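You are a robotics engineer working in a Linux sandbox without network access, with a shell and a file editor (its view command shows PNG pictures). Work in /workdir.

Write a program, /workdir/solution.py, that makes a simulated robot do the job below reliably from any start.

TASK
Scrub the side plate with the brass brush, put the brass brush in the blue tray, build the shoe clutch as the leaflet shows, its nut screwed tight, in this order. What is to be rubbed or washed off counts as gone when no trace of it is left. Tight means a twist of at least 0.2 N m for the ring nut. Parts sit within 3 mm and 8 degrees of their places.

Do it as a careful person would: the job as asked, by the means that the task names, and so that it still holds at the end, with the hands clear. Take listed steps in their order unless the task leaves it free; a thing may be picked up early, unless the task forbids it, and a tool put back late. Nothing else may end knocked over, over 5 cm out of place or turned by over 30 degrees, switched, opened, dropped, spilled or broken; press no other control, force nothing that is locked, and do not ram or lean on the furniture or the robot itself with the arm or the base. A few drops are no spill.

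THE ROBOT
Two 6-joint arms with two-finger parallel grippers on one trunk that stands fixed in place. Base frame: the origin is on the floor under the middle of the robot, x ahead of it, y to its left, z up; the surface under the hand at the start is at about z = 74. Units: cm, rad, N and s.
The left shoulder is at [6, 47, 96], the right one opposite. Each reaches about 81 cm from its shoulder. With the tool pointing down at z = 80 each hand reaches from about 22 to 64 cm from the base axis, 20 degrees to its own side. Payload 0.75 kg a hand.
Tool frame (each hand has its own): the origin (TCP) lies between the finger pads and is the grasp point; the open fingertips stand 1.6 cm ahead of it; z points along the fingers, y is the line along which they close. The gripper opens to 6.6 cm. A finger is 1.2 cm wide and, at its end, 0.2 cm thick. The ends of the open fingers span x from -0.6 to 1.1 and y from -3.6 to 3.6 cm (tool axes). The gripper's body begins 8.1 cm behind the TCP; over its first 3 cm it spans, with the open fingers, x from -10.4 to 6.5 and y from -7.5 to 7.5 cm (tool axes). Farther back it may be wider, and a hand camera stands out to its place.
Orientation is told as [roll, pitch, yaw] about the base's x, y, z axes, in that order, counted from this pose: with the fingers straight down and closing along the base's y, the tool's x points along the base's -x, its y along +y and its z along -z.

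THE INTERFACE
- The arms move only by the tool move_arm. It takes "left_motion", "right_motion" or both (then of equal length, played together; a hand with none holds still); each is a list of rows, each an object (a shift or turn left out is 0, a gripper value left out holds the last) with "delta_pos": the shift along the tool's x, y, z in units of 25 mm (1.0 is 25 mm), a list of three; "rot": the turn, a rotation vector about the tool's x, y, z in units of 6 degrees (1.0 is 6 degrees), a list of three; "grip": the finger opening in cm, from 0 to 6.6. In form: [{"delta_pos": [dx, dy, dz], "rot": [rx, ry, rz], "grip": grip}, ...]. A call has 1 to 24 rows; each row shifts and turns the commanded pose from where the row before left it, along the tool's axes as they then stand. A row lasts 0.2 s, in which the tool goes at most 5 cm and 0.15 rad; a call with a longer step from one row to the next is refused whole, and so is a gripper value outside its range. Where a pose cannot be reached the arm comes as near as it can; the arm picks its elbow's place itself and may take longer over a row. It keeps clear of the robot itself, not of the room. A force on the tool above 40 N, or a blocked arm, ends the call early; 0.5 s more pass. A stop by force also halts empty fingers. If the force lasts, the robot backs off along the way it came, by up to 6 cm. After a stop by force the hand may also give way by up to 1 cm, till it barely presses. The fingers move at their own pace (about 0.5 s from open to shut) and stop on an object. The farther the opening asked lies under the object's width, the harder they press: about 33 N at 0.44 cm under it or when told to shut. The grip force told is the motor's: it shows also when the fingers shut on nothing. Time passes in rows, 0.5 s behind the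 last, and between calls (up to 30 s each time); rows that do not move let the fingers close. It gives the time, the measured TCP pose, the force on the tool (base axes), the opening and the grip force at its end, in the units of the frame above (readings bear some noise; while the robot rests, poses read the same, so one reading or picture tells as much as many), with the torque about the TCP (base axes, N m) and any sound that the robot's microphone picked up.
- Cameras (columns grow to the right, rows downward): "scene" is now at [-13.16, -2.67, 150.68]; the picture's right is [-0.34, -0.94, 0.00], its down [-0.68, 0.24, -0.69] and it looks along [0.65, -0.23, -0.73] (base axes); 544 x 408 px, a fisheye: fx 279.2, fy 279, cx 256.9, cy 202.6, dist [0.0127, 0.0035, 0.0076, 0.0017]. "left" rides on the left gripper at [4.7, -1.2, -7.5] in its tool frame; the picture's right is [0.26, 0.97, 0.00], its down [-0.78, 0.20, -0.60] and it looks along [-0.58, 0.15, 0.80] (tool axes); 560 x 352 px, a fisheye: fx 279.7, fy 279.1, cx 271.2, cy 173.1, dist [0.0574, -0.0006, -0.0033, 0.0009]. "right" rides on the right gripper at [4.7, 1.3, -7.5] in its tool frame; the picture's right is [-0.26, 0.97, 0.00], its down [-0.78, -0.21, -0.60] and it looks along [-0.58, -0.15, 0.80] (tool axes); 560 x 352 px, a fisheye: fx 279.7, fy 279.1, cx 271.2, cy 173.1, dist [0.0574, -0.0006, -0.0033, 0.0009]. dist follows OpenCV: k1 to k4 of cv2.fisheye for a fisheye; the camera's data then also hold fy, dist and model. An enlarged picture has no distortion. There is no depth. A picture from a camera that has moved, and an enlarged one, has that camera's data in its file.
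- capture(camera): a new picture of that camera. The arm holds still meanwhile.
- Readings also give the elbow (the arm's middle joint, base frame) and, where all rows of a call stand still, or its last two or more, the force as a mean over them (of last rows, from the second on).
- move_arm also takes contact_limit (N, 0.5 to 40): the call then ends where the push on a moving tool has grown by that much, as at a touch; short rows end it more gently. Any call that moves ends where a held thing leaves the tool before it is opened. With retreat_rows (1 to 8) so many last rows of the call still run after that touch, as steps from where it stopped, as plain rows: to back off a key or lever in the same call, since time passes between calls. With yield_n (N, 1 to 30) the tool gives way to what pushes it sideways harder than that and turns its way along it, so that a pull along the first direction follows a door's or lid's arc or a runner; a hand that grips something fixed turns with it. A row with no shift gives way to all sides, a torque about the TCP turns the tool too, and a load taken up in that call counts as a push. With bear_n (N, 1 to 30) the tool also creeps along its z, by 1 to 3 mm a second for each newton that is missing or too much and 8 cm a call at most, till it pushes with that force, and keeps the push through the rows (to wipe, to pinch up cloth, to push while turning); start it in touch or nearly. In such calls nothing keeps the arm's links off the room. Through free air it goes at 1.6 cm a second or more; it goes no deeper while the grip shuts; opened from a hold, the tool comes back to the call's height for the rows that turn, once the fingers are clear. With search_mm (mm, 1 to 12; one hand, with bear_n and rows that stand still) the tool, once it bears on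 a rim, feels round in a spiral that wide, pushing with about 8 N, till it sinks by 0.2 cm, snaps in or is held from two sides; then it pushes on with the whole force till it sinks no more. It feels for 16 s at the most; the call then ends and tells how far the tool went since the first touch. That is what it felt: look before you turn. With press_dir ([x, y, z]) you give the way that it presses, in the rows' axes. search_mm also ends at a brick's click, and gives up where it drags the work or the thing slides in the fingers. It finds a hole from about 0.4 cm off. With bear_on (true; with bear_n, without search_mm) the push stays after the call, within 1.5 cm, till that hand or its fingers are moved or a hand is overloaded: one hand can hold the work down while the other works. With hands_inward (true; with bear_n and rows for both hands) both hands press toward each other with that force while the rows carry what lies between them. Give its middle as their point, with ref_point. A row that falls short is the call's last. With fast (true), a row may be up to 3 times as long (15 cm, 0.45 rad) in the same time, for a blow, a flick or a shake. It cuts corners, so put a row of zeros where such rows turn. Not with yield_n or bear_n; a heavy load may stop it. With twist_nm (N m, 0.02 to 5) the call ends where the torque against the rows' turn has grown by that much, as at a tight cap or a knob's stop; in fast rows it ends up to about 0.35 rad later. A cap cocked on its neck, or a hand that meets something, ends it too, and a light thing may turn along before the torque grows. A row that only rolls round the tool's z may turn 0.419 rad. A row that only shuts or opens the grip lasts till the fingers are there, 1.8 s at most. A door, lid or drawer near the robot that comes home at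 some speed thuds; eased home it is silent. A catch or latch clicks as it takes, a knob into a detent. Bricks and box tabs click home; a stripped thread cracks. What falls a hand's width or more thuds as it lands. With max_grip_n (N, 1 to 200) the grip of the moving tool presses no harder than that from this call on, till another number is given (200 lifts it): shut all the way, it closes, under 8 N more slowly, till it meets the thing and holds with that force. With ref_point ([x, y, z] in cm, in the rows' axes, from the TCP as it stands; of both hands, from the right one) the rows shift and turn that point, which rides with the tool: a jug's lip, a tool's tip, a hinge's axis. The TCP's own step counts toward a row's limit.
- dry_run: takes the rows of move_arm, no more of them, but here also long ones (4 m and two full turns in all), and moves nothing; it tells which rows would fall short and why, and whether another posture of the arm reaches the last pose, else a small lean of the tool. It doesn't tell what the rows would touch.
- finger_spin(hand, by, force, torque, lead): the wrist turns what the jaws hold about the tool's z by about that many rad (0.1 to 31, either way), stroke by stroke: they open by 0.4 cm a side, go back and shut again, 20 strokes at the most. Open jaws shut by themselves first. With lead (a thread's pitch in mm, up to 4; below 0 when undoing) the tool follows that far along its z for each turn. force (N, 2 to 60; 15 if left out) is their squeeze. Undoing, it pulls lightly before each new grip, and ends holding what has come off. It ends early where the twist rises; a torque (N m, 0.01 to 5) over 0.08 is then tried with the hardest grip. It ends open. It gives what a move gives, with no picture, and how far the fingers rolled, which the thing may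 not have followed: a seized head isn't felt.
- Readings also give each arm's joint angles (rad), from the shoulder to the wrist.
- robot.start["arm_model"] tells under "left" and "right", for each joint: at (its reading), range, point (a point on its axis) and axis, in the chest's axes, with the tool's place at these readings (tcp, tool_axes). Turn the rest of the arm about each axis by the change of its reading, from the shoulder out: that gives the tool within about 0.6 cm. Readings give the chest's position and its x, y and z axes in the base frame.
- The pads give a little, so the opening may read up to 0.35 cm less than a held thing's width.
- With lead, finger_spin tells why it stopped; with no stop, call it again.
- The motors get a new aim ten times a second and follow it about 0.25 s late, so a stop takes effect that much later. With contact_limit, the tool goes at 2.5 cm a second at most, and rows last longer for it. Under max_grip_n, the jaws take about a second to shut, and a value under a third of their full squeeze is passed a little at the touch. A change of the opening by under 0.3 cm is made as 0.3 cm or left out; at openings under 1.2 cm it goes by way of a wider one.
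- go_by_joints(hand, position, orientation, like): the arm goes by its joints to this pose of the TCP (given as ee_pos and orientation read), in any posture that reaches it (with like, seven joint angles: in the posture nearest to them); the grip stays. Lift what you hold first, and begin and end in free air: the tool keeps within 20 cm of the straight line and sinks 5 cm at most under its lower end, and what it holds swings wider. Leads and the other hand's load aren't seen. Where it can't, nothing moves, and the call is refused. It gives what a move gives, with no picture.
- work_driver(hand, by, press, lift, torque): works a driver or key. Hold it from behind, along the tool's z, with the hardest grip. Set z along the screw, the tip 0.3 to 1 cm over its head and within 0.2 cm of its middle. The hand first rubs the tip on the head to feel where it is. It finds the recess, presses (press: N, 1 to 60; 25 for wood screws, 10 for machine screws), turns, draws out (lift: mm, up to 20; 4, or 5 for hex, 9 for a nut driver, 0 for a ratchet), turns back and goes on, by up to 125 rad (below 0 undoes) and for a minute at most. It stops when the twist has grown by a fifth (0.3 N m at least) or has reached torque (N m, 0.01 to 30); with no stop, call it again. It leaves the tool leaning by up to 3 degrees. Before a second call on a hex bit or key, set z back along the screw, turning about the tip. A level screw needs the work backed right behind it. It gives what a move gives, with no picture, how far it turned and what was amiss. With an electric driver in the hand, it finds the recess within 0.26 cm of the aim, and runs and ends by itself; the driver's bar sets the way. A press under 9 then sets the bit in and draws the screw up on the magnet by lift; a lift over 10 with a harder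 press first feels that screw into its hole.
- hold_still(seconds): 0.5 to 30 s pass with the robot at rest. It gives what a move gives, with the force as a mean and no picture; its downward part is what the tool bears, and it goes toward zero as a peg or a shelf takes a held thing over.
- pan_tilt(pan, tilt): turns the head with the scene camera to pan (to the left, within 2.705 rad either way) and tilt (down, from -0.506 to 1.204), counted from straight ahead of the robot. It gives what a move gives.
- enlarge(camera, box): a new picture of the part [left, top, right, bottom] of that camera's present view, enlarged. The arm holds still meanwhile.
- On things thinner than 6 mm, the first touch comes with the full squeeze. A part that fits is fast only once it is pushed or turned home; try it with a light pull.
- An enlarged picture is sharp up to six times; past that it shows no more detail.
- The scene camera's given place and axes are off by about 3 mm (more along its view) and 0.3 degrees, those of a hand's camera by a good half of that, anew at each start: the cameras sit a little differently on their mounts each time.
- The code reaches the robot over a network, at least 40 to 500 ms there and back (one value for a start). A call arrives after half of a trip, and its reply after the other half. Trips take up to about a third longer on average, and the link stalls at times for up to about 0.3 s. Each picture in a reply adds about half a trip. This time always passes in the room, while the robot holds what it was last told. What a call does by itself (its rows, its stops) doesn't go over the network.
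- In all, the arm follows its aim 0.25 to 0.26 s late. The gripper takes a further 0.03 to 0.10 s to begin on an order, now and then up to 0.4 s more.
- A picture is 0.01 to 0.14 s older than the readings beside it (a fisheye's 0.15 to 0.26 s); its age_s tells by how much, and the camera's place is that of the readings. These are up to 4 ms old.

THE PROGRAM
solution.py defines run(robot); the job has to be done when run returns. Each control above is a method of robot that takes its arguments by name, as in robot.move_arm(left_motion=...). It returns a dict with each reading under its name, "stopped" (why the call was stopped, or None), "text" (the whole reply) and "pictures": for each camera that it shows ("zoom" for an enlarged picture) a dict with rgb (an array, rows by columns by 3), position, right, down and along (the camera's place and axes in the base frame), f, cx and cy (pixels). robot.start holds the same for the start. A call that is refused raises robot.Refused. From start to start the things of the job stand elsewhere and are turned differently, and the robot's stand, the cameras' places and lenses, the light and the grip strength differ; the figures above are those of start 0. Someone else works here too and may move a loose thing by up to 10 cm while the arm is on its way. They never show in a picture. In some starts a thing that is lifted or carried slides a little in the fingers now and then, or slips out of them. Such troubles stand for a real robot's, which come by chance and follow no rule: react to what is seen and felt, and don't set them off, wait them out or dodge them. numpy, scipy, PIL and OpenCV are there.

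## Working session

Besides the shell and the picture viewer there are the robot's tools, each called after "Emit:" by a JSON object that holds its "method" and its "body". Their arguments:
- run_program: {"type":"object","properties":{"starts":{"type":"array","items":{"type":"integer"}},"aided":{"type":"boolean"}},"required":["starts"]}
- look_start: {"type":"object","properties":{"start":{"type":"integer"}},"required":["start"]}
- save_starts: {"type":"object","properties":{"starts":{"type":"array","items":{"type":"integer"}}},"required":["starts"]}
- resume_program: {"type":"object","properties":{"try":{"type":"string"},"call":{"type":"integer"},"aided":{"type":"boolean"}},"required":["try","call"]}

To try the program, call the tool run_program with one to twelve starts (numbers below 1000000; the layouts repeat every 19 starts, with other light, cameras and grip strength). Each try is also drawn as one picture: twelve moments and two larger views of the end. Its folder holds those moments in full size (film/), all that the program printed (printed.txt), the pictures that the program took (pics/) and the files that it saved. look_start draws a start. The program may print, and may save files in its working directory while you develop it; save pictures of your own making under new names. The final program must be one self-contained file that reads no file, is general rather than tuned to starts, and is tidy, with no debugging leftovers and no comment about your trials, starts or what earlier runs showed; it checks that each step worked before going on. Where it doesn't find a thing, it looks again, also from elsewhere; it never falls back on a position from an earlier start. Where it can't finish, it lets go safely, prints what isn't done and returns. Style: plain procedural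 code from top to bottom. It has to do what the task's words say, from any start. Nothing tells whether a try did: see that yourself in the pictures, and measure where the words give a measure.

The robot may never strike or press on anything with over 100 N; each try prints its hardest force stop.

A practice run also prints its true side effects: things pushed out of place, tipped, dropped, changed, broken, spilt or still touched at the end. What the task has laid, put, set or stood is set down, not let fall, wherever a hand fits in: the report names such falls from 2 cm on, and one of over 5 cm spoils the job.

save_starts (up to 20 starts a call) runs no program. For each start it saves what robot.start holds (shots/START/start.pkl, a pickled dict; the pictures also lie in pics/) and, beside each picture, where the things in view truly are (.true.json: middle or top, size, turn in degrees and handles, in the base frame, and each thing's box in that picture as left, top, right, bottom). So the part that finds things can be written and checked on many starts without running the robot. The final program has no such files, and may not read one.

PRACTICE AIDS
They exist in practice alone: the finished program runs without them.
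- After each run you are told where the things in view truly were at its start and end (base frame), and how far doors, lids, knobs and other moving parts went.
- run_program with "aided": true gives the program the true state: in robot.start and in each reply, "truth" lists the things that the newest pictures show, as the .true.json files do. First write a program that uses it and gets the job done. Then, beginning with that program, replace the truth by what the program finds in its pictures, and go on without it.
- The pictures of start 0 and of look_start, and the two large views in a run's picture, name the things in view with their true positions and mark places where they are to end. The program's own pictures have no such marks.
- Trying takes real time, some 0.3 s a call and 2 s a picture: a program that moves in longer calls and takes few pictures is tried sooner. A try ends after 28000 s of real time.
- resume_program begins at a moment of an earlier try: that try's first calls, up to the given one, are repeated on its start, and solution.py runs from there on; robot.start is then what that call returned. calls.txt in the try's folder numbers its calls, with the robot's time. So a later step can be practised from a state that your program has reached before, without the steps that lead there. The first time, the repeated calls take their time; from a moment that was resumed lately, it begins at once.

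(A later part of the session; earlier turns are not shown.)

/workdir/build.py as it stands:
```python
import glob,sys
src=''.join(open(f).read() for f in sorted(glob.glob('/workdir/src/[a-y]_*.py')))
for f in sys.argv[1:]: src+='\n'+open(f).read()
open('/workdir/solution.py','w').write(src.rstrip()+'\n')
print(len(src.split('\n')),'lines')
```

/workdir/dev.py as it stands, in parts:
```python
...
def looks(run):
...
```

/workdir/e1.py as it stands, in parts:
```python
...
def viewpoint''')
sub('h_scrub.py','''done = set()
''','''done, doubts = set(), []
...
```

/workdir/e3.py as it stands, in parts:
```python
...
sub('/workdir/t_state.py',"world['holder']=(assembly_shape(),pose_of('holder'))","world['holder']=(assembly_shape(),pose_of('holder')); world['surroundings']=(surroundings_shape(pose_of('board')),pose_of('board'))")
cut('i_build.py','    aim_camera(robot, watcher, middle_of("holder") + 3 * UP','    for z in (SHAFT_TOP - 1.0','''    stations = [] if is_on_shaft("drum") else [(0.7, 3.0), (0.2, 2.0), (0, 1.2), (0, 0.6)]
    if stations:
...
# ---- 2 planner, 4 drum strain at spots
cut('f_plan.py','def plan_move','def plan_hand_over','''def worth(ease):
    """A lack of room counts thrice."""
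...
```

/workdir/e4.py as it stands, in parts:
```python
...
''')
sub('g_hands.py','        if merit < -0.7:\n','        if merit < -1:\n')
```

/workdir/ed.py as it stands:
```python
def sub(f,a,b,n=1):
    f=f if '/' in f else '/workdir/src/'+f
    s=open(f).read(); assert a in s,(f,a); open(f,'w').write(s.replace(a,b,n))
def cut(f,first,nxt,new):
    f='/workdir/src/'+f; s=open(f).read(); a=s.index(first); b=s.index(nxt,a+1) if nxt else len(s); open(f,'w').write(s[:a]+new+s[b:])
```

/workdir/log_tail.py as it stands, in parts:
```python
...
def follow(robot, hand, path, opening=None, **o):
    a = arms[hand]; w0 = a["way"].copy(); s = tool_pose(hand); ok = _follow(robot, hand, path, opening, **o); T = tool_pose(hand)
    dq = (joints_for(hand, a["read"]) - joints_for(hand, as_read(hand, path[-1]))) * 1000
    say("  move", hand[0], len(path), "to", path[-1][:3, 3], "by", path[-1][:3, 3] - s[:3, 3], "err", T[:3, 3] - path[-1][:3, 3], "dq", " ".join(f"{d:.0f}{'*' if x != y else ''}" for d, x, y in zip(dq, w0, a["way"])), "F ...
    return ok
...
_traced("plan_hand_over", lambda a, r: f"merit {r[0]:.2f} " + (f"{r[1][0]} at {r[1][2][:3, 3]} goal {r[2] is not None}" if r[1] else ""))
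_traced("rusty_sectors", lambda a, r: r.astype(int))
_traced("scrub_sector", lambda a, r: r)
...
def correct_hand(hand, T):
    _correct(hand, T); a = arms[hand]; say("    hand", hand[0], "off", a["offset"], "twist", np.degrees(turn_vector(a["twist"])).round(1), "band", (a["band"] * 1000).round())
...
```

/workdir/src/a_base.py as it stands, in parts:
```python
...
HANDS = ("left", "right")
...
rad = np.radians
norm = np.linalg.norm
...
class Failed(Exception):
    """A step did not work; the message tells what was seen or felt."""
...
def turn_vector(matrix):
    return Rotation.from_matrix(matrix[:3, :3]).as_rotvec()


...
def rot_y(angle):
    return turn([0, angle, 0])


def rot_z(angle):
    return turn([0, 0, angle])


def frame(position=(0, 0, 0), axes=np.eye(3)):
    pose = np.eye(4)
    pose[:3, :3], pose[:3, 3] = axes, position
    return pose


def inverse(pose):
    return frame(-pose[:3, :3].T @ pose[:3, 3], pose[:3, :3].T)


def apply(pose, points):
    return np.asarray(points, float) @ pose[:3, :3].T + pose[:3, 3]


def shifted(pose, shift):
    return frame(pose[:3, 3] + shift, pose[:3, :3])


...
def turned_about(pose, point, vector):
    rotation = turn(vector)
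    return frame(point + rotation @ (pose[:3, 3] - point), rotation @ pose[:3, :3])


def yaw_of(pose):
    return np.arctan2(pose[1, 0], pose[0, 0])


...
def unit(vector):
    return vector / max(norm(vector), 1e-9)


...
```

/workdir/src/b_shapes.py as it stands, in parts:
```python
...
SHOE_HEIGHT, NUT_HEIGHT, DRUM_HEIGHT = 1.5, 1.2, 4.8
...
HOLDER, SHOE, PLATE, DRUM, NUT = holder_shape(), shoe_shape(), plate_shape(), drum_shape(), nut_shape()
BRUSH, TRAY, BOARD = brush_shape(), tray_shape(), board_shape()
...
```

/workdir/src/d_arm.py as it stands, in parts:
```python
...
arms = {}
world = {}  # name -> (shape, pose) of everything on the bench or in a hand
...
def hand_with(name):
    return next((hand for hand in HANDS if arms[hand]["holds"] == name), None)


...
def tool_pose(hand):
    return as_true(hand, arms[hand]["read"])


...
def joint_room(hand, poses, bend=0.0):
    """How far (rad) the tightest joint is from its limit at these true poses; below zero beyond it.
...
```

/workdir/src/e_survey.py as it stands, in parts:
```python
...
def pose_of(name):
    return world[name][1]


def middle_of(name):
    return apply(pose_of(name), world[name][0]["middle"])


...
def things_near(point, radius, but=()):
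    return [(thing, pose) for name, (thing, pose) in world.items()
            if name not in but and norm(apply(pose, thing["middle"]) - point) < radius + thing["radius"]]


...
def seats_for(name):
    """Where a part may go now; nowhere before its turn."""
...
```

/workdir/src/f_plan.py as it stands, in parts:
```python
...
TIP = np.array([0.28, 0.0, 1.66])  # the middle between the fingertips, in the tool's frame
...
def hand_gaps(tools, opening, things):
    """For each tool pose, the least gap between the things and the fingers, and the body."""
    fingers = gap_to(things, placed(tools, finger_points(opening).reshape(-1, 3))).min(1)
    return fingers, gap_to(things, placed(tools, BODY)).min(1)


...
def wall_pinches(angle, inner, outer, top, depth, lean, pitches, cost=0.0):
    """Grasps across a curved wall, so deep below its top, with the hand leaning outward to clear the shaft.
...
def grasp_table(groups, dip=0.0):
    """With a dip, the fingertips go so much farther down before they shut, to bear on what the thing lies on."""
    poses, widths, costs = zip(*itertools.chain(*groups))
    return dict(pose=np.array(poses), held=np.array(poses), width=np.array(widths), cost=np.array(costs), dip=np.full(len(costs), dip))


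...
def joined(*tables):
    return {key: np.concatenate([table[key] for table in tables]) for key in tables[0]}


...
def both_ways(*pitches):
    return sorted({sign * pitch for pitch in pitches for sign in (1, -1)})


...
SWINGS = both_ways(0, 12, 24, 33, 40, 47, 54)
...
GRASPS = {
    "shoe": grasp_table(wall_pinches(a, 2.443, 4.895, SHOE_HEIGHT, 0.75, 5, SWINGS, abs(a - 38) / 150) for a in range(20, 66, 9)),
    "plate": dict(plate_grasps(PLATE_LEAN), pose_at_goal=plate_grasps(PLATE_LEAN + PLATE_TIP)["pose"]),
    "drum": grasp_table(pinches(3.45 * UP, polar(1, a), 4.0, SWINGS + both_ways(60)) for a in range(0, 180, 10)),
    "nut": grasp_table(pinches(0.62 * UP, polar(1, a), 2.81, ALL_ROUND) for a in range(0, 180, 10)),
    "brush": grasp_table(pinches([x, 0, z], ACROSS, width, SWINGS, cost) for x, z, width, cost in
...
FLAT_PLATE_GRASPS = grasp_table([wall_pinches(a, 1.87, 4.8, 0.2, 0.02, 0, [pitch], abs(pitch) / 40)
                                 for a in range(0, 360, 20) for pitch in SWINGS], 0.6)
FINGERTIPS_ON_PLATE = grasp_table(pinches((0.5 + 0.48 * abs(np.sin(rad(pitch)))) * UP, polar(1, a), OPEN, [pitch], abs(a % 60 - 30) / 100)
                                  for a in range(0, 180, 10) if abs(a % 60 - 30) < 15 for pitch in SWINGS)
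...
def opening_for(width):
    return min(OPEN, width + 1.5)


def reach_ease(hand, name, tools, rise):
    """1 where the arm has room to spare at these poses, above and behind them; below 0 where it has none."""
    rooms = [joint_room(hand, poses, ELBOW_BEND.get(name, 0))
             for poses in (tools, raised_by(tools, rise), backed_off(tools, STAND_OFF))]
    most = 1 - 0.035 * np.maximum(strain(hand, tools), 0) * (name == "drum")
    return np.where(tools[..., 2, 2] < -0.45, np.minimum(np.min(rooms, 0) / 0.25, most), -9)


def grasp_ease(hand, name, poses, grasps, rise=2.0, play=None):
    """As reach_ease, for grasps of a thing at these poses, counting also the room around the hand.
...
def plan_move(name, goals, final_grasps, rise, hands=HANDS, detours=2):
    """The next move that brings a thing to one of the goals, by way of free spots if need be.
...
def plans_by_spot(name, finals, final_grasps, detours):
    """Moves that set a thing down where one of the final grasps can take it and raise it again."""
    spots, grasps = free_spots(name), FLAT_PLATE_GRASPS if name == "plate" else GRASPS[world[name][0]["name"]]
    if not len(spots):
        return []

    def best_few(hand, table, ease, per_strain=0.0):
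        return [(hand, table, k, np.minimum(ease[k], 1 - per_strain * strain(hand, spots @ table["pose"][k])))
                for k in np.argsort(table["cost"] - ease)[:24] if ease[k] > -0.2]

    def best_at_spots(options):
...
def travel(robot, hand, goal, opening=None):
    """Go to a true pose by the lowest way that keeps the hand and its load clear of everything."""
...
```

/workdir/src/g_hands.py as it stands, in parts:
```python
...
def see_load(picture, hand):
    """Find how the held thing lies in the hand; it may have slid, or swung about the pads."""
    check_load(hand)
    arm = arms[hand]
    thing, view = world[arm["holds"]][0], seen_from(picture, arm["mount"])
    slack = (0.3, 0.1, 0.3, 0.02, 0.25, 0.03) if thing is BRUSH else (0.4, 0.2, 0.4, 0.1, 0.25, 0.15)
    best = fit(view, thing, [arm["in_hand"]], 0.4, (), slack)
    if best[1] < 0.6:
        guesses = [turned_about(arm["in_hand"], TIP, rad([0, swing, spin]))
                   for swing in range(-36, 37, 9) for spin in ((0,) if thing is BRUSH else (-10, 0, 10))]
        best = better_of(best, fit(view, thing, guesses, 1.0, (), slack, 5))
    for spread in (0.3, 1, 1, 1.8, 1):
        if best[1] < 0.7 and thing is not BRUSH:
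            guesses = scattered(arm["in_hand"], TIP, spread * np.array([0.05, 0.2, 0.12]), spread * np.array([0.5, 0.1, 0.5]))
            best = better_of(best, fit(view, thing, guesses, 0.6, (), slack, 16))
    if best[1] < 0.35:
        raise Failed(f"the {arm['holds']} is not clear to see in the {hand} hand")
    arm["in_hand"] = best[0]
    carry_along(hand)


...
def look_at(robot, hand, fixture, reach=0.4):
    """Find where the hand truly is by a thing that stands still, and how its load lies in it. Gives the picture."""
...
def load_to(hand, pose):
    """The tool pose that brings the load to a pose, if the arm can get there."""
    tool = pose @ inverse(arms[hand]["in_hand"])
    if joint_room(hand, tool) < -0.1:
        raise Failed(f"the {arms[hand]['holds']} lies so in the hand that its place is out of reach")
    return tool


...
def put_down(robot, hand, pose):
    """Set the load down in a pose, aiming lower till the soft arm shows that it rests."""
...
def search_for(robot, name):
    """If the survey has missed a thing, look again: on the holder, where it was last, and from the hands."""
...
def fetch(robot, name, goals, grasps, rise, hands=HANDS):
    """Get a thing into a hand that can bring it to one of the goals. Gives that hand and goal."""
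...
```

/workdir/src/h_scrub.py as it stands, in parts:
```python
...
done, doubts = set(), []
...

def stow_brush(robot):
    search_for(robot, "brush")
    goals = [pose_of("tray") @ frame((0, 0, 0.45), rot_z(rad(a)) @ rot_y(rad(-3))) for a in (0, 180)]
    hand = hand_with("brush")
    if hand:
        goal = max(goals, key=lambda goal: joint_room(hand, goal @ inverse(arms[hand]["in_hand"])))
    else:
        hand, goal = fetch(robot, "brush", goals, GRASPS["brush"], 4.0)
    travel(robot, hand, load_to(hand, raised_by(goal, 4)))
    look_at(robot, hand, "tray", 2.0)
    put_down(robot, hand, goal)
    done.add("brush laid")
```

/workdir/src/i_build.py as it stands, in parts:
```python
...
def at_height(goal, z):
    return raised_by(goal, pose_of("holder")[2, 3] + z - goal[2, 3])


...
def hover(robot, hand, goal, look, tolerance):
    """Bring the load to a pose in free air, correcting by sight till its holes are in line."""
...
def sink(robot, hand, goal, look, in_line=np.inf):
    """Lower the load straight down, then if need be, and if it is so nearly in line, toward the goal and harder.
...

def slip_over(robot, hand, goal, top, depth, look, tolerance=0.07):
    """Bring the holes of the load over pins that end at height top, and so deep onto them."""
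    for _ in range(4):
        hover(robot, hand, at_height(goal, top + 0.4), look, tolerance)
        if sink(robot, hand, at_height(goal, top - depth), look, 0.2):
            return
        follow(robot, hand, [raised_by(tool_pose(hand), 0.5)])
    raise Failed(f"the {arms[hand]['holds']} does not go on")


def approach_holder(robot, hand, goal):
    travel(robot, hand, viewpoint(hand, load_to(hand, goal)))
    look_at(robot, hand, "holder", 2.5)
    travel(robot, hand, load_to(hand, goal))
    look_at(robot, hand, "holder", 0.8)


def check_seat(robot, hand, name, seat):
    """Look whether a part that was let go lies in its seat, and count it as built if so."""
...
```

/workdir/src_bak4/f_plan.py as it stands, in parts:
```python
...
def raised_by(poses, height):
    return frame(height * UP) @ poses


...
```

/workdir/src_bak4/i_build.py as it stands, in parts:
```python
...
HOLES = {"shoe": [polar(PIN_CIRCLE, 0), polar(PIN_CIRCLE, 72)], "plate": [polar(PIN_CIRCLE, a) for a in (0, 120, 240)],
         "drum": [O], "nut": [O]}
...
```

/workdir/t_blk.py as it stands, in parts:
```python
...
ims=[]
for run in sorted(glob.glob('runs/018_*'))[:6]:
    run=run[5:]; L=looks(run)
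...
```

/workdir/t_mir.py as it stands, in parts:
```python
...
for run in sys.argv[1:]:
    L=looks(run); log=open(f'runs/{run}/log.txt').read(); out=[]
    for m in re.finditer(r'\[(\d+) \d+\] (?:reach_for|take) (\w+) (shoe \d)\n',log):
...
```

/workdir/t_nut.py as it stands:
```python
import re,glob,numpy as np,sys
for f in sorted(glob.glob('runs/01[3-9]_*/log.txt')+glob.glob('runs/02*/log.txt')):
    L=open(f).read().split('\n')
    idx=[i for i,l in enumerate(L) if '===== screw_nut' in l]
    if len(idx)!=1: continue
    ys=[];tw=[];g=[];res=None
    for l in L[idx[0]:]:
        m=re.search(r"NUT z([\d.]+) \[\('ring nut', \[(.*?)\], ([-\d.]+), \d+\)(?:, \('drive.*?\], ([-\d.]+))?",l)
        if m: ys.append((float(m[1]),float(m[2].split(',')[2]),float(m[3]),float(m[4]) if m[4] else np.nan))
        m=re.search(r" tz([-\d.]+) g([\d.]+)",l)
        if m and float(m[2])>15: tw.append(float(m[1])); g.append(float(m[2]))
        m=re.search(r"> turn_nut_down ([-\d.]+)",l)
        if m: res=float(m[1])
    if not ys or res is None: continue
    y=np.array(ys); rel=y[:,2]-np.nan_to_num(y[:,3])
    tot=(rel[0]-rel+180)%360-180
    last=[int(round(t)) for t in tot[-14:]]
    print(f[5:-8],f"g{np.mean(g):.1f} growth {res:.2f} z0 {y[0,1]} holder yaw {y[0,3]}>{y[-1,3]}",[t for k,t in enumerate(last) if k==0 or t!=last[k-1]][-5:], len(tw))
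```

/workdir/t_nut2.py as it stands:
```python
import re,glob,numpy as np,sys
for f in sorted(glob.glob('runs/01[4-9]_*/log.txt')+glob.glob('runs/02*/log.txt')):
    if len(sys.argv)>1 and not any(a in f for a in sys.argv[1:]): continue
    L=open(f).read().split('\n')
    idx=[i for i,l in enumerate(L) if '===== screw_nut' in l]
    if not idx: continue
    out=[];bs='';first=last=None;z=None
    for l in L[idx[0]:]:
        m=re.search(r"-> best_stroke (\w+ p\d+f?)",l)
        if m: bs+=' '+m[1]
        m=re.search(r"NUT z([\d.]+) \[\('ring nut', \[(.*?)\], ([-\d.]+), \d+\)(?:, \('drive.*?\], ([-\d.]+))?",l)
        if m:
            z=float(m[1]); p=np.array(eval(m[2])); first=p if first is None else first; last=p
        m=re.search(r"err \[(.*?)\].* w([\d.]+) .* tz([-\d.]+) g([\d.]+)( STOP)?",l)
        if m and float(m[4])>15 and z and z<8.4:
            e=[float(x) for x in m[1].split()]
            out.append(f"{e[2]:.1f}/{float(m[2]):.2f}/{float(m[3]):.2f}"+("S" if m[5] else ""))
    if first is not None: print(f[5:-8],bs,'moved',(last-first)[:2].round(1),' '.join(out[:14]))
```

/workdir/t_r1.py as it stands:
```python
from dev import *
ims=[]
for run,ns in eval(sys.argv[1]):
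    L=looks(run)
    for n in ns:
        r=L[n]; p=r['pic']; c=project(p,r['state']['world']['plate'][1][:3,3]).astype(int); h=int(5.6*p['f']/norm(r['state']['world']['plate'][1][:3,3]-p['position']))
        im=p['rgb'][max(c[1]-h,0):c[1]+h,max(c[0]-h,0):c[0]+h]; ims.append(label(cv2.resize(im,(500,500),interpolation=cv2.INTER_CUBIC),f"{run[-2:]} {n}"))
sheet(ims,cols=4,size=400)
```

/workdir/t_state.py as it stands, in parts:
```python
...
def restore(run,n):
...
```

View /workdir/v/a.png

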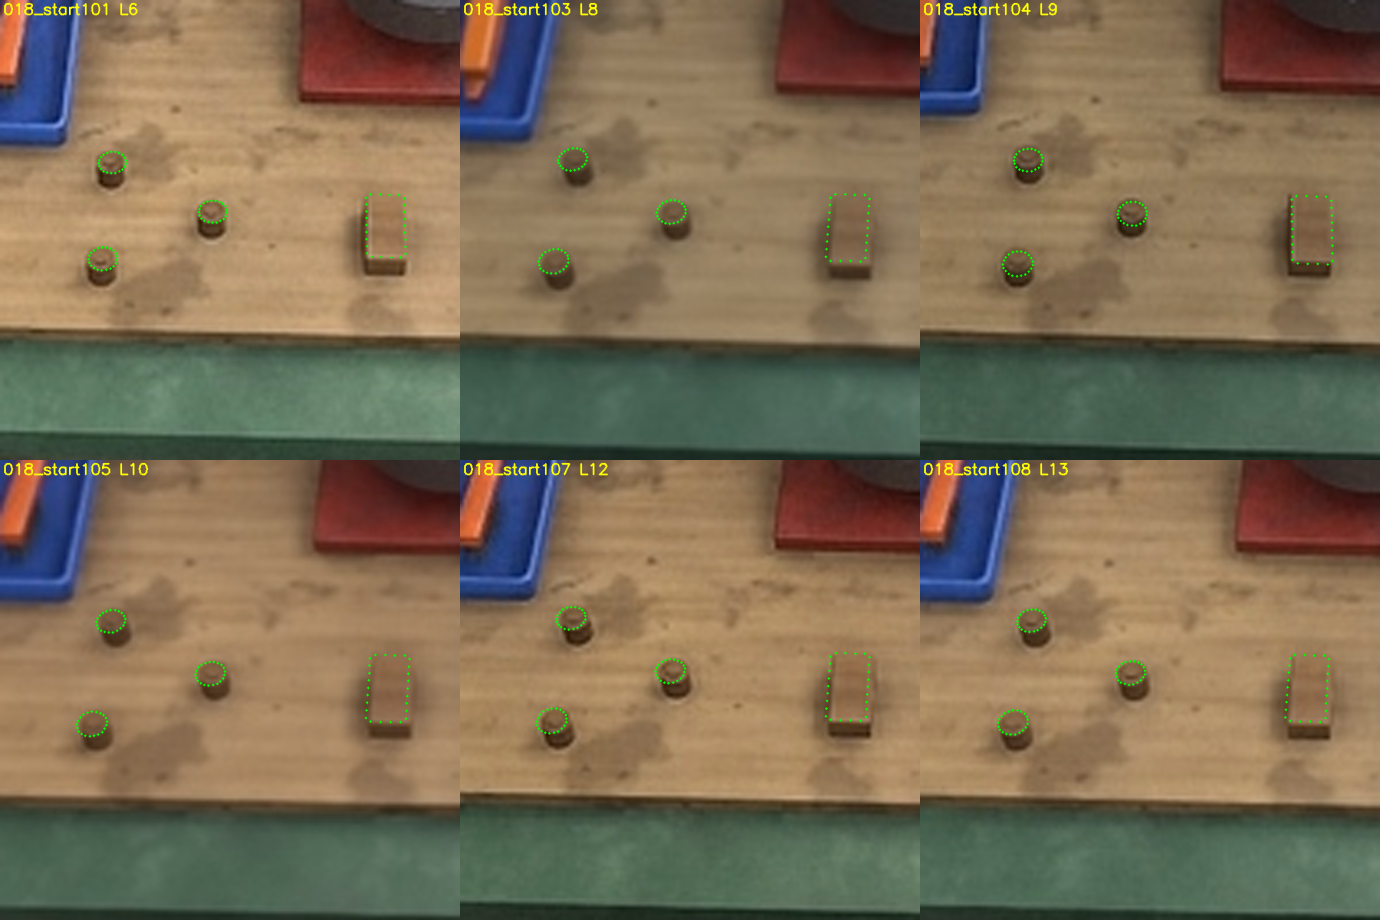

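```bash
cd /workdir; python3 - <<'E'
from ed import *
cut('h_scrub.py','def stow_brush(robot):',None,'''def stow_brush(robot):
    """Lay the brush in the tray; if it has come to lie on one end of the rim before, more toward the other end.

    The fingers hide the tray's ends from the hand camera, so it tells nothing along the tray."""
    search_for(robot, "brush")
    along = pose_of("tray")[:3, 0]
    overhang = np.clip((middle_of("brush") - middle_of("tray")) @ along, -0.6, 0.6) * ("brush laid" in done)
    goals = [pose_of("tray") @ frame((-overhang, 0, 0.45), rot_z(rad(a)) @ rot_y(rad(-3))) for a in (0, 180)]
    hand = hand_with("brush")
    if hand:
        goal = max(goals, key=lambda goal: joint_room(hand, goal @ inverse(arms[hand]["in_hand"])))
    else:
        hand, goal = fetch(robot, "brush", goals, GRASPS["brush"], 4.0)
    travel(robot, hand, load_to(hand, raised_by(goal, 4)))
    before = middle_of("brush")
    look_at(robot, hand, "tray", 2.0)
    correct_hand(hand, shifted(tool_pose(hand), (before - middle_of("brush")) @ along * along))
    put_down(robot, hand, goal)
    done.add("brush laid")


''')
cut('i_build.py','def slip_over(','def approach_holder','''def slip_over(robot, hand, goal, top, depth, look, tolerance=0.07):
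    """Bring the holes of the load over pins that end at height top, and so deep onto them.

    If it drifts aside as it sinks, the next try starts from the other side."""
    name, lead = arms[hand]["holds"], O
    centre = np.mean(HOLES[world[name][0]["name"]], 0)
    for _ in range(5):
        hover(robot, hand, shifted(at_height(goal, top + 0.4), lead), look, tolerance)
        start = pose_of(name)
        if sink(robot, hand, at_height(goal, top - depth), look, 0.2):
            return
        drift = apply(pose_of(name) - start, centre) * [1, 1, 0]
        lead = (lead - unit(drift) * min(norm(drift), 0.18)) / 2
        follow(robot, hand, [raised_by(tool_pose(hand), 0.5)])
    raise Failed(f"the {name} does not go on")


''')
sub('f_plan.py','''FINGERTIPS_ON_PLATE =''','''TIPPED_SHOE_GRASPS = grasp_table(wall_pinches(a, 2.443, 4.895, SHOE_HEIGHT, 0.6 + max(-lean, 0) / 24, lean, SWINGS, 0.1 + abs(lean) / 80)
                                 for a in (20, 38, 56) for lean in both_ways(16, 26))
GRASPS_FOR_MOVING = dict(GRASPS, plate=FLAT_PLATE_GRASPS, shoe=joined(GRASPS["shoe"], TIPPED_SHOE_GRASPS))
FINGERTIPS_ON_PLATE =''')
sub('f_plan.py','FLAT_PLATE_GRASPS if name == "plate" else GRASPS[world[name][0]["name"]]','GRASPS_FOR_MOVING[world[name][0]["name"]]')
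sub('g_hands.py','''        guesses = [turned_about(arm["in_hand"], TIP, rad([0, swing, spin]))
                   for swing in range(-36, 37, 9) for spin in ((0,) if thing is BRUSH else (-10, 0, 10))]
''','''        askew = [(0, 0)] + [(0, -10), (0, 10)] * (thing is not BRUSH) + [(-20, 0), (20, 0)] * (thing is SHOE)
        guesses = [turned_about(arm["in_hand"], TIP, rad([roll, swing, spin])) for swing in range(-36, 37, 9) for roll, spin in askew]
''')
E
cat > t_99.py <<'E'
from t_state import *
L=restore('018_start99',560); n='shoe 1'
if n not in world: L=restore('018_start99',568); 
print(sorted(world), middle_of(n), np.degrees(turn_vector(pose_of(n)@frame(axes=rot_z(-yaw_of(pose_of(n)))))), pose_of(n)[:3,2], np.degrees(yaw_of(pose_of(n))))
G=GRASPS_FOR_MOVING['shoe']
for h in HANDS:
    e=grasp_ease(h,n,pose_of(n),G)
    for k in np.argsort(G['cost']-e)[:5]:
        T=pose_of(n)@G['pose'][k]; f,b=hand_gaps(T[None],opening_for(G['width'][k]),things_near(O,np.inf,but=[n]))
        print(h,k,len(GRASPS['shoe']['cost']),f"ease {e[k]:.2f} cost {G['cost'][k]:.2f} w {G['width'][k]} reach {reach_ease(h,n,T,2):.2f} fing {f[0]:.2f} body {b[0]:.1f}",T[:3,2])
p=plan_move(n,[raised_by(s,.6) for s in seats_for(n)],GRASPS['shoe'],3.0); print(p[0],p[1],p[2]['cost'],p[3][:3,3],p[4])
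E
python3 t_99.py
```

```text
['board', 'brush', 'drum', 'holder', 'plate', 'shoe 1', 'surroundings', 'tray'] [ 31.13 -19.56  75.59] [ -3.91 -41.78   8.05] [-0.67  0.01  0.74] 128.16040933836433
left 207 156 ease 0.53 cost 0.46 w 3.1 reach 0.53 fing 0.21 body 2.5 [ 0.02 -0.69 -0.73]
left 205 156 ease 0.42 cost 0.43 w 2.9 reach 0.42 fing 0.25 body 3.5 [ 0.09 -0.61 -0.79]
left 409 156 ease 0.36 cost 0.37 w 2.7 reach 0.36 fing 0.23 body 0.8 [ 0.46 -0.59 -0.66]
left 204 156 ease 0.39 cost 0.53 w 3.2 reach 0.39 fing 0.23 body 1.9 [ 0.09 -0.61 -0.79]
left 305 156 ease 0.23 cost 0.37 w 2.7 reach 0.34 fing 0.08 body 1.8 [ 0.33 -0.53 -0.78]
right 197 156 ease 0.98 cost 0.31 w 2.6 reach 1.00 fing 0.38 body 1.5 [ 0.38 -0.1  -0.92]
right 196 156 ease 1.00 cost 0.41 w 2.6 reach 1.00 fing 0.34 body 1.6 [ 0.38 -0.1  -0.92]
right 198 156 ease 1.00 cost 0.44 w 2.7 reach 1.00 fing 0.35 body 2.5 [ 0.29 -0.29 -0.91]
right 200 156 ease 1.00 cost 0.47 w 2.8 reach 1.00 fing 0.30 body 3.3 [ 0.22 -0.42 -0.88]
right 202 156 ease 1.00 cost 0.50 w 2.9 reach 1.00 fing 0.27 body 3.4 [ 0.16 -0.52 -0.84]
0.3991334561454142 right 0.31080681779467495 [ 42.   -22.21  75.2 ] False
```

```bash
cd /workdir; (timeout 500 python3 t_plan.py 0 1 2 3 4 5 6 7 8 > /tmp/p1.txt 2>&1 &) ; timeout 500 python3 t_plan.py 9 10 11 12 14 15 18 2>&1 | cut -c1-330; sleep 20; cut -c1-330 /tmp/p1.txt
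```

```text
9 19s shoe 1: r 0.19 p6>5 via(35,-19), l 0.56 p47>47 | shoe 2: r 0.94 p41>40 | shoe 3: r 0.20 p13>13 via(38,-12), r 1.29 p40>40 | plate: r 1.00 p28>28 | drum: r 1.20 p54>54 | nut: r 1.00 p39>40
10 10s shoe 1: r 0.87 p4>5 via(35,-10), l 1.33 p40>40 | shoe 2: r 1.20 p41>40 | shoe 3: r 0.84 p40>40 | plate: l 1.37 p28>28 | drum: r 0.67 p60>60 | nut: l 1.35 p38>40
11 8s shoe 1: r 0.63 p12>13 via(38,-14), l 1.06 p40>40 | shoe 2: r 1.12 p34f>33f | shoe 3: r 1.35 p25>40 | plate: l 0.89 p28>28 | drum: r 1.09 p52>60 | nut: l 1.20 p45>47
12 10s shoe 1: r 0.79 p21>5 via(37,-12), l 1.25 p47>47 | shoe 2: r 0.81 p33f>33f | shoe 3: r 1.20 p47>47 | plate: l 1.37 p28>28 | drum: r 0.64 p60>60 | nut: l 1.36 p31>33
14 10s shoe 1: r 0.55 p21f>5 via(38,-14), l 0.99 p40>40 | shoe 2: r 0.85 p12>13 via(45,-16), r 1.29 p40>40 | shoe 3: r 0.90 p4>5 via(32,-21), r 1.35 p40>40 | plate: l 0.81 p28>28 | drum: r 1.08 p60>60 | nut: l 1.11 p38>50f
15 11s shoe 1: r 0.87 p25>24 via(43,-7), l 1.35 p40>40 | shoe 2: r 0.78 p4>5 via(44,-7), l 1.23 p40>40 | shoe 3: r 0.71 p46>47 via(46,2), l 1.22 p40>40 | plate: l 1.37 p28>28 | drum: r 0.06 p61>60 via(46,2), l 1.15 p60>60 | nut: l 1.38 p32>33
18 8s shoe 1: r 0.61 p40>40 via(42,-10), l 1.08 p47>47 | shoe 2: r 0.81 p45>54 | shoe 3: r 0.76 p38>54 | plate: l 0.87 p28>28 | drum: r 0.32 p61>60 | nut: l 1.19 p45>47
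```

```bash
cd /workdir; python3 t_nut.py | grep "^018"; python3 t_nut2.py 018_ | cut -c1-230
```

```text
018_start101 g33.0 growth 0.28 z0 85.0 holder yaw -90.0>-90.0 [-156, -61, 34, 69, 70] 27
018_start103 g21.8 growth 0.24 z0 85.0 holder yaw -90.0>-90.0 [7, 8] 31
018_start104 g33.0 growth 0.29 z0 85.0 holder yaw -90.0>-90.0 [-118, -21, 60, 61, 62] 26
018_start105 g32.9 growth 0.24 z0 85.0 holder yaw -90.0>-90.0 [-150, -54, 11, 12, 13] 32
018_start107 g33.0 growth 0.26 z0 85.0 holder yaw -91.0>-90.0 [35, 131, -132, -36, 12] 29
018_start108 g33.0 growth 0.33 z0 85.0 holder yaw -90.0>-90.0 [145, -117, -16, 11, 12] 26
018_start110 g32.9 growth 0.21 z0 85.0 holder yaw -90.0>-90.0 [-81, 7, 9, 10, 11] 32
018_start111 g32.9 growth 0.26 z0 85.0 holder yaw -90.0>-90.0 [11, 12, 13] 32
018_start112 g29.8 growth 0.31 z0 85.0 holder yaw -90.0>-90.0 [-135, -62, 6, 9, 11] 34
018_start95 g23.0 growth 0.27 z0 85.0 holder yaw -90.0>-90.0 [7, 9, 10] 32
018_start98 g33.0 growth 0.24 z0 85.0 holder yaw -90.0>-90.0 [136, -127, -30, 9, 10] 29
018_start101  right p45 moved [-0.1 -0.1] 0.1/2.66/0.08 0.2/2.66/0.17 0.2/2.66/0.14 0.1/2.66/0.43 0.0/2.66/0.46 0.1/2.66/0.40 0.0/2.66/0.40
018_start103  left p40 moved [-0.1 -0.1] 0.1/2.70/0.05 0.1/2.69/0.05 -0.0/2.69/0.26 0.3/2.69/0.34 0.2/2.70/0.25 0.2/2.69/0.26 0.2/2.69/0.30 0.1/2.69/0.38 0.0/2.69/0.35 0.1/2.70/0.30 0.1/2.70/0.27 0.1/2.70/0.24
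018_start104  right p40 moved [0. 0.] 0.1/2.68/0.11 -0.0/2.68/0.08 0.2/2.68/0.12 0.1/2.66/0.42 0.1/2.66/0.33 -0.0/2.68/0.35 0.0/2.68/0.39
018_start105  left p45 moved [0. 0.] -0.0/2.68/0.25 -0.0/2.66/0.23 -0.0/2.67/0.24 0.1/2.69/0.48 -0.0/2.68/0.44 -0.0/2.69/0.30 0.1/2.69/0.45 -0.1/2.68/0.37 -0.1/2.68/0.47 -0.0/2.68/0.41 -0.1/2.68/0.42 0.0/2.68/0.45 -0.2/2.69/0.38
018_start107  left p40 moved [-0.1  0.1] 0.0/2.69/0.13 0.1/2.69/0.18 0.2/2.69/0.21 -0.1/2.69/0.34 0.0/2.69/0.36 -0.0/2.69/0.36 0.1/2.69/0.40 0.0/2.69/0.41 0.1/2.69/0.50 -0.1/2.69/0.40
018_start108  left p40 moved [0. 0.] 0.0/2.68/0.12 0.1/2.68/0.12 -0.2/2.66/0.12 0.0/2.66/0.48 0.1/2.66/0.45 0.0/2.66/0.34 0.1/2.66/0.42
018_start110  left p40 moved [0. 0.] 0.1/2.66/0.13 0.0/2.66/0.13 0.0/2.66/0.46 0.0/2.70/0.34 0.2/2.70/0.32 0.1/2.70/0.30 0.1/2.70/0.40 0.1/2.70/0.39 0.1/2.70/0.35 0.1/2.70/0.39 0.1/2.70/0.38 0.1/2.70/0.37 0.1/2.70/0.32
018_start111  left p45 moved [ 0.1 -0.1] 0.1/2.68/0.18 -0.0/2.68/0.24 0.0/2.68/0.24 0.1/2.70/0.47 -0.0/2.70/0.41 -0.0/2.70/0.46 -0.1/2.70/0.39 0.1/2.70/0.40 0.1/2.68/0.44 0.0/2.70/0.41 0.0/2.70/0.42 0.0/2.68/0.49 -0.1/2.70/0.44
018_start112  right p45 moved [0.2 0.1] 0.1/2.69/0.13 0.2/2.69/0.08 0.1/2.69/0.15 0.1/2.69/0.08 0.2/2.66/0.25 0.3/2.69/0.34 0.2/2.69/0.41 0.0/2.69/0.40 0.1/2.69/0.44
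018_start95  left p40 moved [ 0.  -0.1] 0.2/2.70/0.05 0.2/2.69/0.12 0.2/2.67/0.15 0.1/2.70/0.39 0.6/2.58/0.36 -0.1/2.70/0.40 0.1/2.70/0.35 0.1/2.69/0.35 0.1/2.70/0.44 0.1/2.70/0.35 -0.0/2.72/0.38 0.0/2.70/0.42 0.1/2.70/0.47
018_start98  left p40 moved [0. 0.] 0.1/2.68/0.25 0.1/2.67/0.19 0.1/2.67/0.26 0.1/2.68/0.38 0.0/2.69/0.40 -0.1/2.68/0.40 0.0/2.69/0.45 -0.1/2.69/0.45 -0.1/2.69/0.46 0.0/2.69/0.44
```

```bash
cd /workdir; cut -c1-330 /tmp/p1.txt; python3 - <<'E'
from dev import *
sel=[]
for run in sorted(glob.glob('runs/018_*')):
    run=run[5:]; t=open(f'runs/{run}/log.txt').read().split('\n')
    ns=[int(l[1:].split()[0]) for l in t if '> rusty_sectors' in l]
    print(run,[l.split('rusty_sectors')[1][:15] for l in t if '> rusty_sectors' in l]); sel.append((run,[ns[-1]]))
open('/tmp/sel.txt','w').write(repr(sel))
E
python3 t_r1.py "$(cat /tmp/sel.txt)"
```

```text
0 11s shoe 1: r 0.80 p4>5 via(37,-12), l 1.24 p47>47 | shoe 2: r 0.95 p41>40 | shoe 3: r 0.81 p14>5 via(31,-14), r 1.25 p47>47 | plate: l 1.37 p28>28 | drum: r 0.69 p60>60 | nut: l 1.36 p34>33
1 9s shoe 1: r 0.60 p13>13 via(40,-7), l 1.01 p40>40 | shoe 2: r 1.29 p40>40 | shoe 3: r 0.87 p22f>13f via(38,-23), r 1.35 p40>40 | plate: l 0.85 p28>28 | drum: r 1.10 p51>60 | nut: l 1.16 p45>47
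2 10s shoe 1: r 0.80 p4>5 via(37,-12), l 1.24 p40>40 | shoe 2: r 1.15 p40>40 | shoe 3: r 1.13 p46>47 | plate: l 1.37 p28>28 | drum: r 0.62 p60>60 | nut: l 1.38 p32>33
3 13s shoe 1: r 0.82 p15f>5 via(37,-9), l 1.29 p40>40 | shoe 2: r 0.89 p33>33 via(42,-6), l 1.35 p40>40 | shoe 3: r 0.80 p24>5 via(38,-11), l 1.24 p47>47 | plate: l 1.37 p28>28 | drum: r 0.57 p54>54 via(40,-3), l 1.23 p54>54 | nut: r 0.68 p53>54
4 11s shoe 1: r 0.83 p14>13 via(39,-7), l 1.27 p40>40 | shoe 2: r 0.78 p5>5 via(41,-10), l 1.23 p40>40 | shoe 3: r 0.75 p32>33 via(35,-21), r 1.19 p47>47 | plate: l 1.37 p28>28 | drum: r 0.63 p60>60 | nut: l 1.35 p41>40
5 12s shoe 1: r 0.84 p5>5 via(35,-12), l 1.29 p40>40 | shoe 2: r 1.23 p41>40 | shoe 3: r 0.90 p19>5 via(27,-26), r 1.35 p40>40 | plate: l 1.35 p28>28 | drum: r 1.22 p54>54 | nut: l 1.29 p32>33
6 7s shoe 1: r -0.05 p5>5 via(39,-18), l 0.35 p54>54 | shoe 2: r 1.32 p40>40 | shoe 3: r 1.29 p40>40 | plate: r 0.34 p28>28 | drum: r 1.06 p60>60 | nut: l 0.42 p52>54
7 11s shoe 1: r 0.34 p15>5 via(38,-16), l 0.75 p47>47 | shoe 2: r 0.85 p5>5 via(43,-17), r 1.29 p40>40 | shoe 3: r 1.29 p40>40 | plate: r 0.98 p28>28 | drum: r 1.19 p54>54 | nut: l 0.89 p52>54
8 10s shoe 1: r 0.83 p6>5 via(36,-12), l 1.28 p40>40 | shoe 2: r 0.84 p48>47 | shoe 3: r 1.14 p39>40 | plate: l 1.37 p28>28 | drum: r 0.70 p60>60 | nut: l 1.35 p39>40
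018_start101 [' [0 0 0 0 0 0] ', ' [0 0 0 0 0 0] ']
018_start103 [' [0 1 1 0 0 0] ', ' [0 0 0 0 0 0] ', ' [0 0 0 0 0 0] ']
018_start104 [' [0 0 0 0 0 0] ', ' [0 0 0 0 0 0] ']
018_start105 [' [0 0 0 0 0 0] ', ' [0 0 0 0 0 0] ']
018_start107 [' [0 0 0 0 0 0] ', ' [0 0 0 0 0 0] ']
018_start108 [' [0 0 0 0 0 0] ', ' [0 0 0 0 0 0] ']
018_start110 [' [0 0 0 0 0 0] ', ' [0 0 0 0 0 0] ', ' [1 0 0 0 0 0] ', ' [0 0 0 0 0 0] ', ' [0 0 0 0 0 0] ']
018_start111 [' [0 0 0 0 0 0] ', ' [0 0 0 0 0 0] ']
018_start112 [' [1 1 0 0 0 0] ', ' [0 0 0 0 0 0] ', ' [0 0 0 0 0 0] ']
018_start95 [' [0 0 0 0 0 0] ', ' [0 0 0 0 0 0] ']
018_start98 [' [0 0 0 0 0 0] ', ' [0 0 0 0 0 0] ']
018_start99 [' [1 1 0 0 0 0] ', ' [0 0 0 0 0 0] ', ' [0 0 0 0 0 0] ']
```

View /workdir/v/a.png

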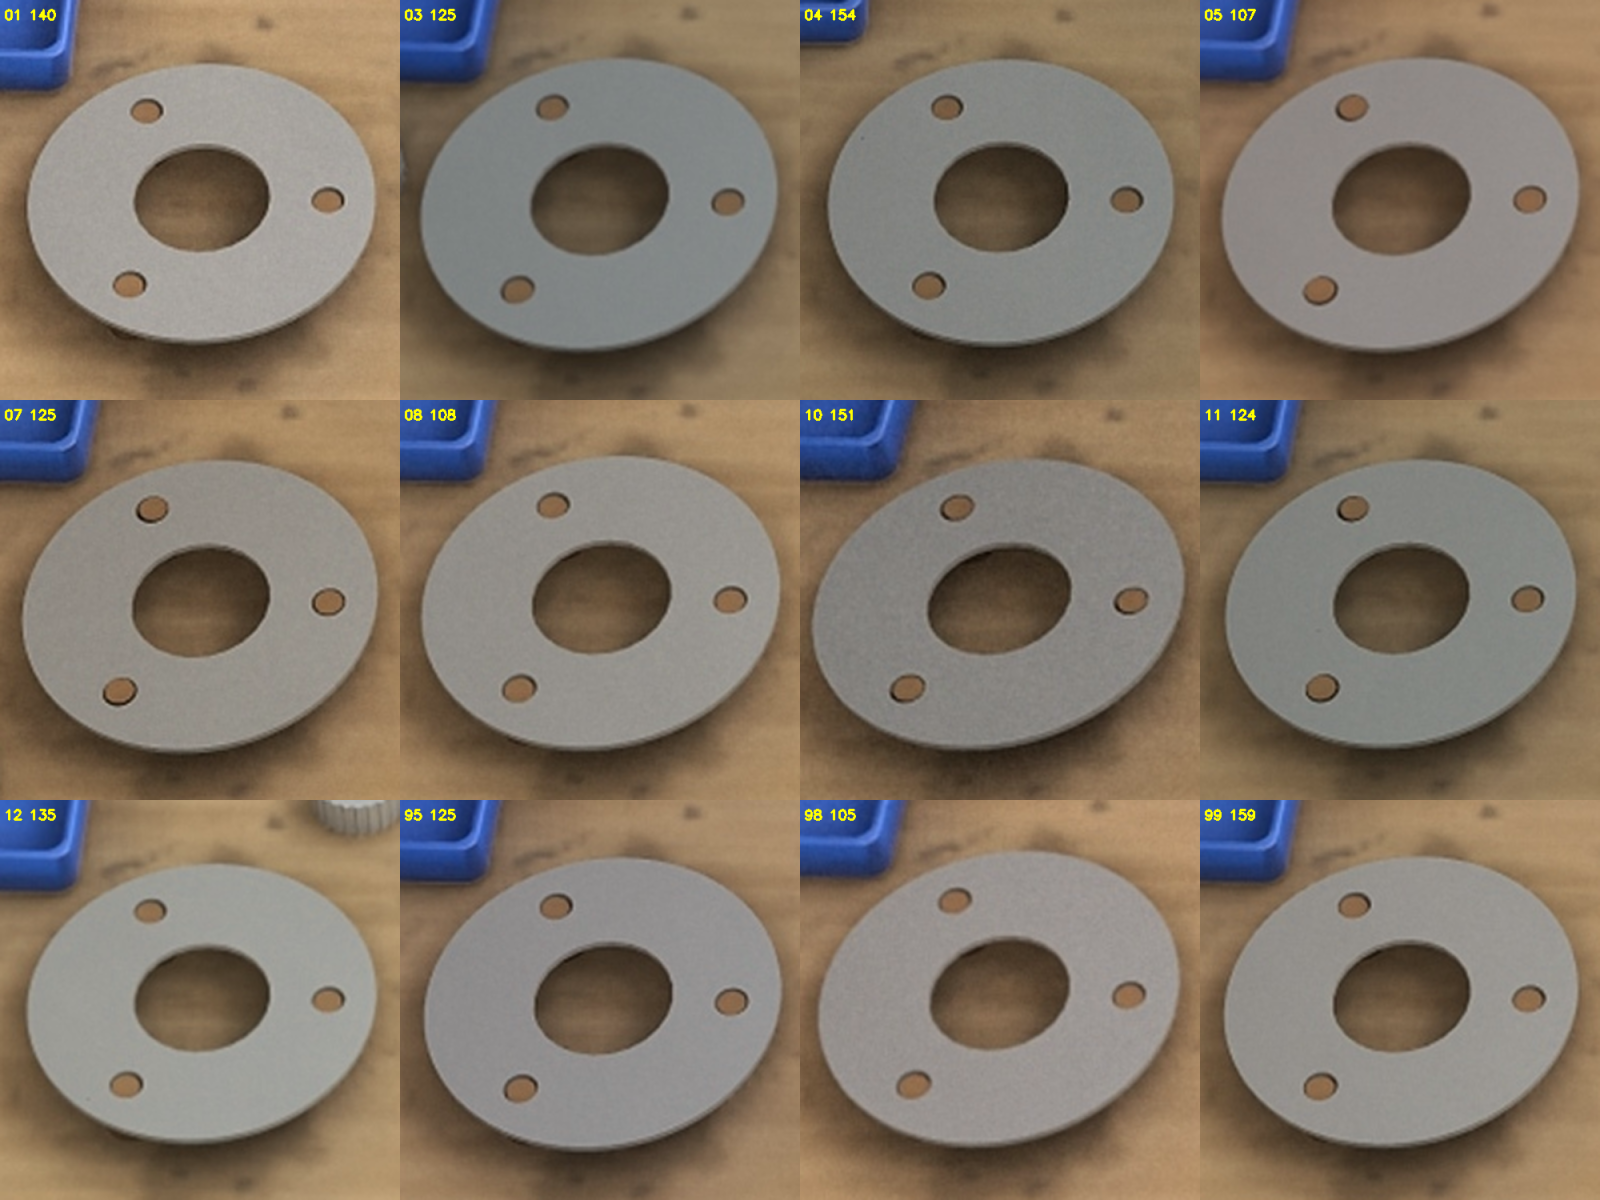

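```bash
cd /workdir; python3 - <<'E'
from dev import *
sel=[]
for run in ('018_start104','018_start111'):
    L=looks(run); ns=[n for n in sorted(L) if L[n]['camera']=='scene' and any(f[0]=='plate' for f in L[n]['fits']) and L[n]['pic']['f']>1200 and 'plate' in L[n]['state']['world']]
    print(run,ns); sel.append((run,(ns[:3]+[ns[-1]])))
open('/tmp/sel.txt','w').write(repr(sel))
E
python3 t_r1.py "$(cat /tmp/sel.txt)"
```

```text
018_start104 [12, 113, 154]
018_start111 [12, 83, 124]
```

View /workdir/v/a.png

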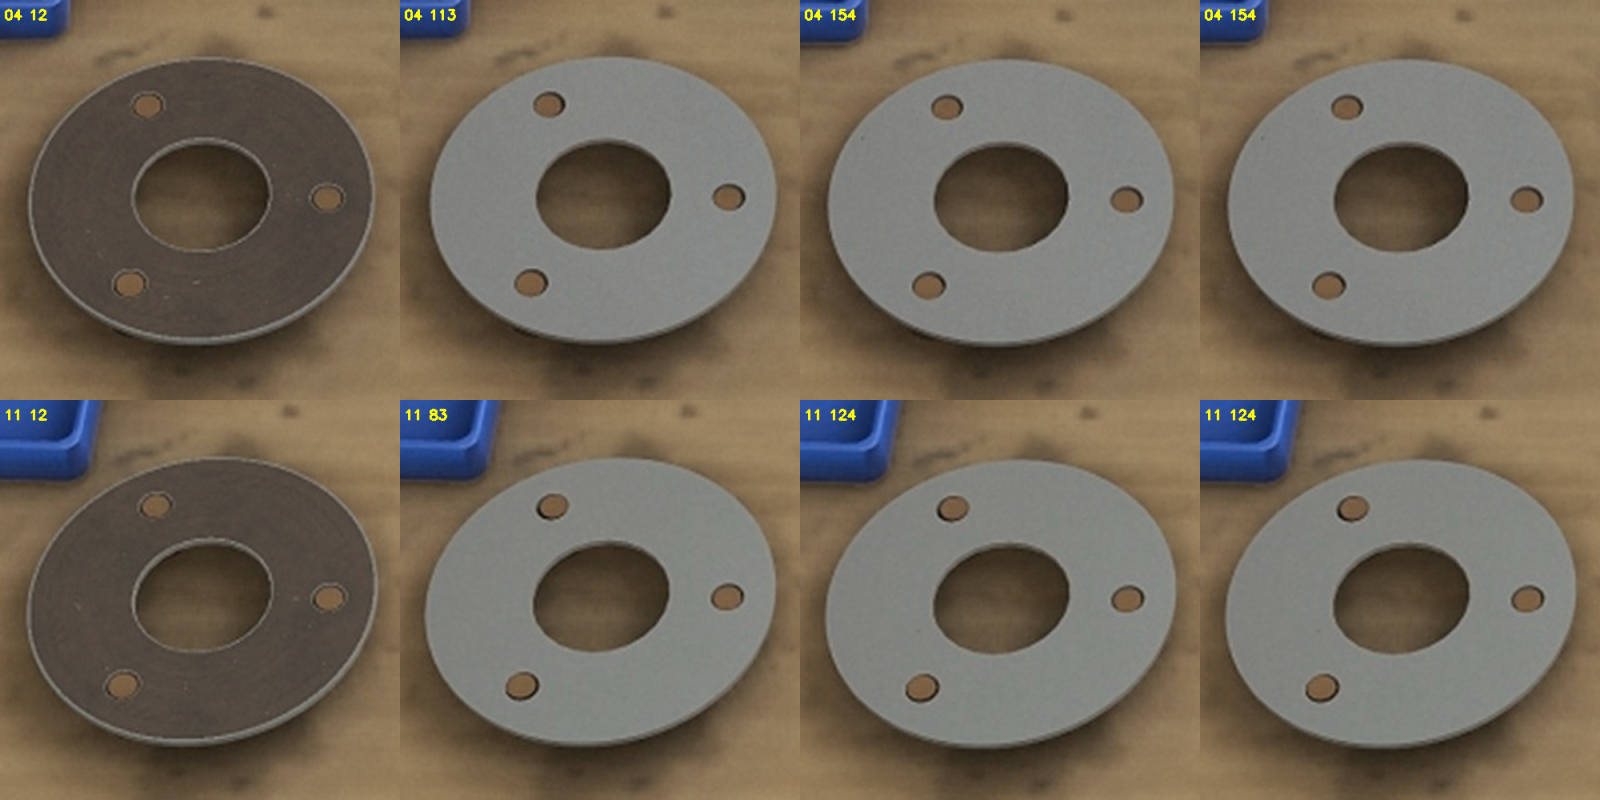

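```bash
cd /workdir; python3 build.py log_tail.py; (timeout 280 python3 fake.py 9 2>&1 | tail -3 | cut -c1-200) & (timeout 280 python3 fake.py 2 2>&1 | tail -3 | cut -c1-200); wait; python3 build.py log_tail.py; grep -c SABOTAGE solution.py; python3 -m pyflakes solution.py 2>/dev/null | head
```

```text
2419 lines
Not sure: the nut is down on the drum, but the twist was not felt to grow enough.
The job is done.
sim 834 calls 498 pics 186 cpu 30 real min 42
Not sure: the nut is down on the drum, but the twist was not felt to grow enough.
The job is done.
sim 891 calls 535 pics 197 cpu 36 real min 45
2419 lines
0
```

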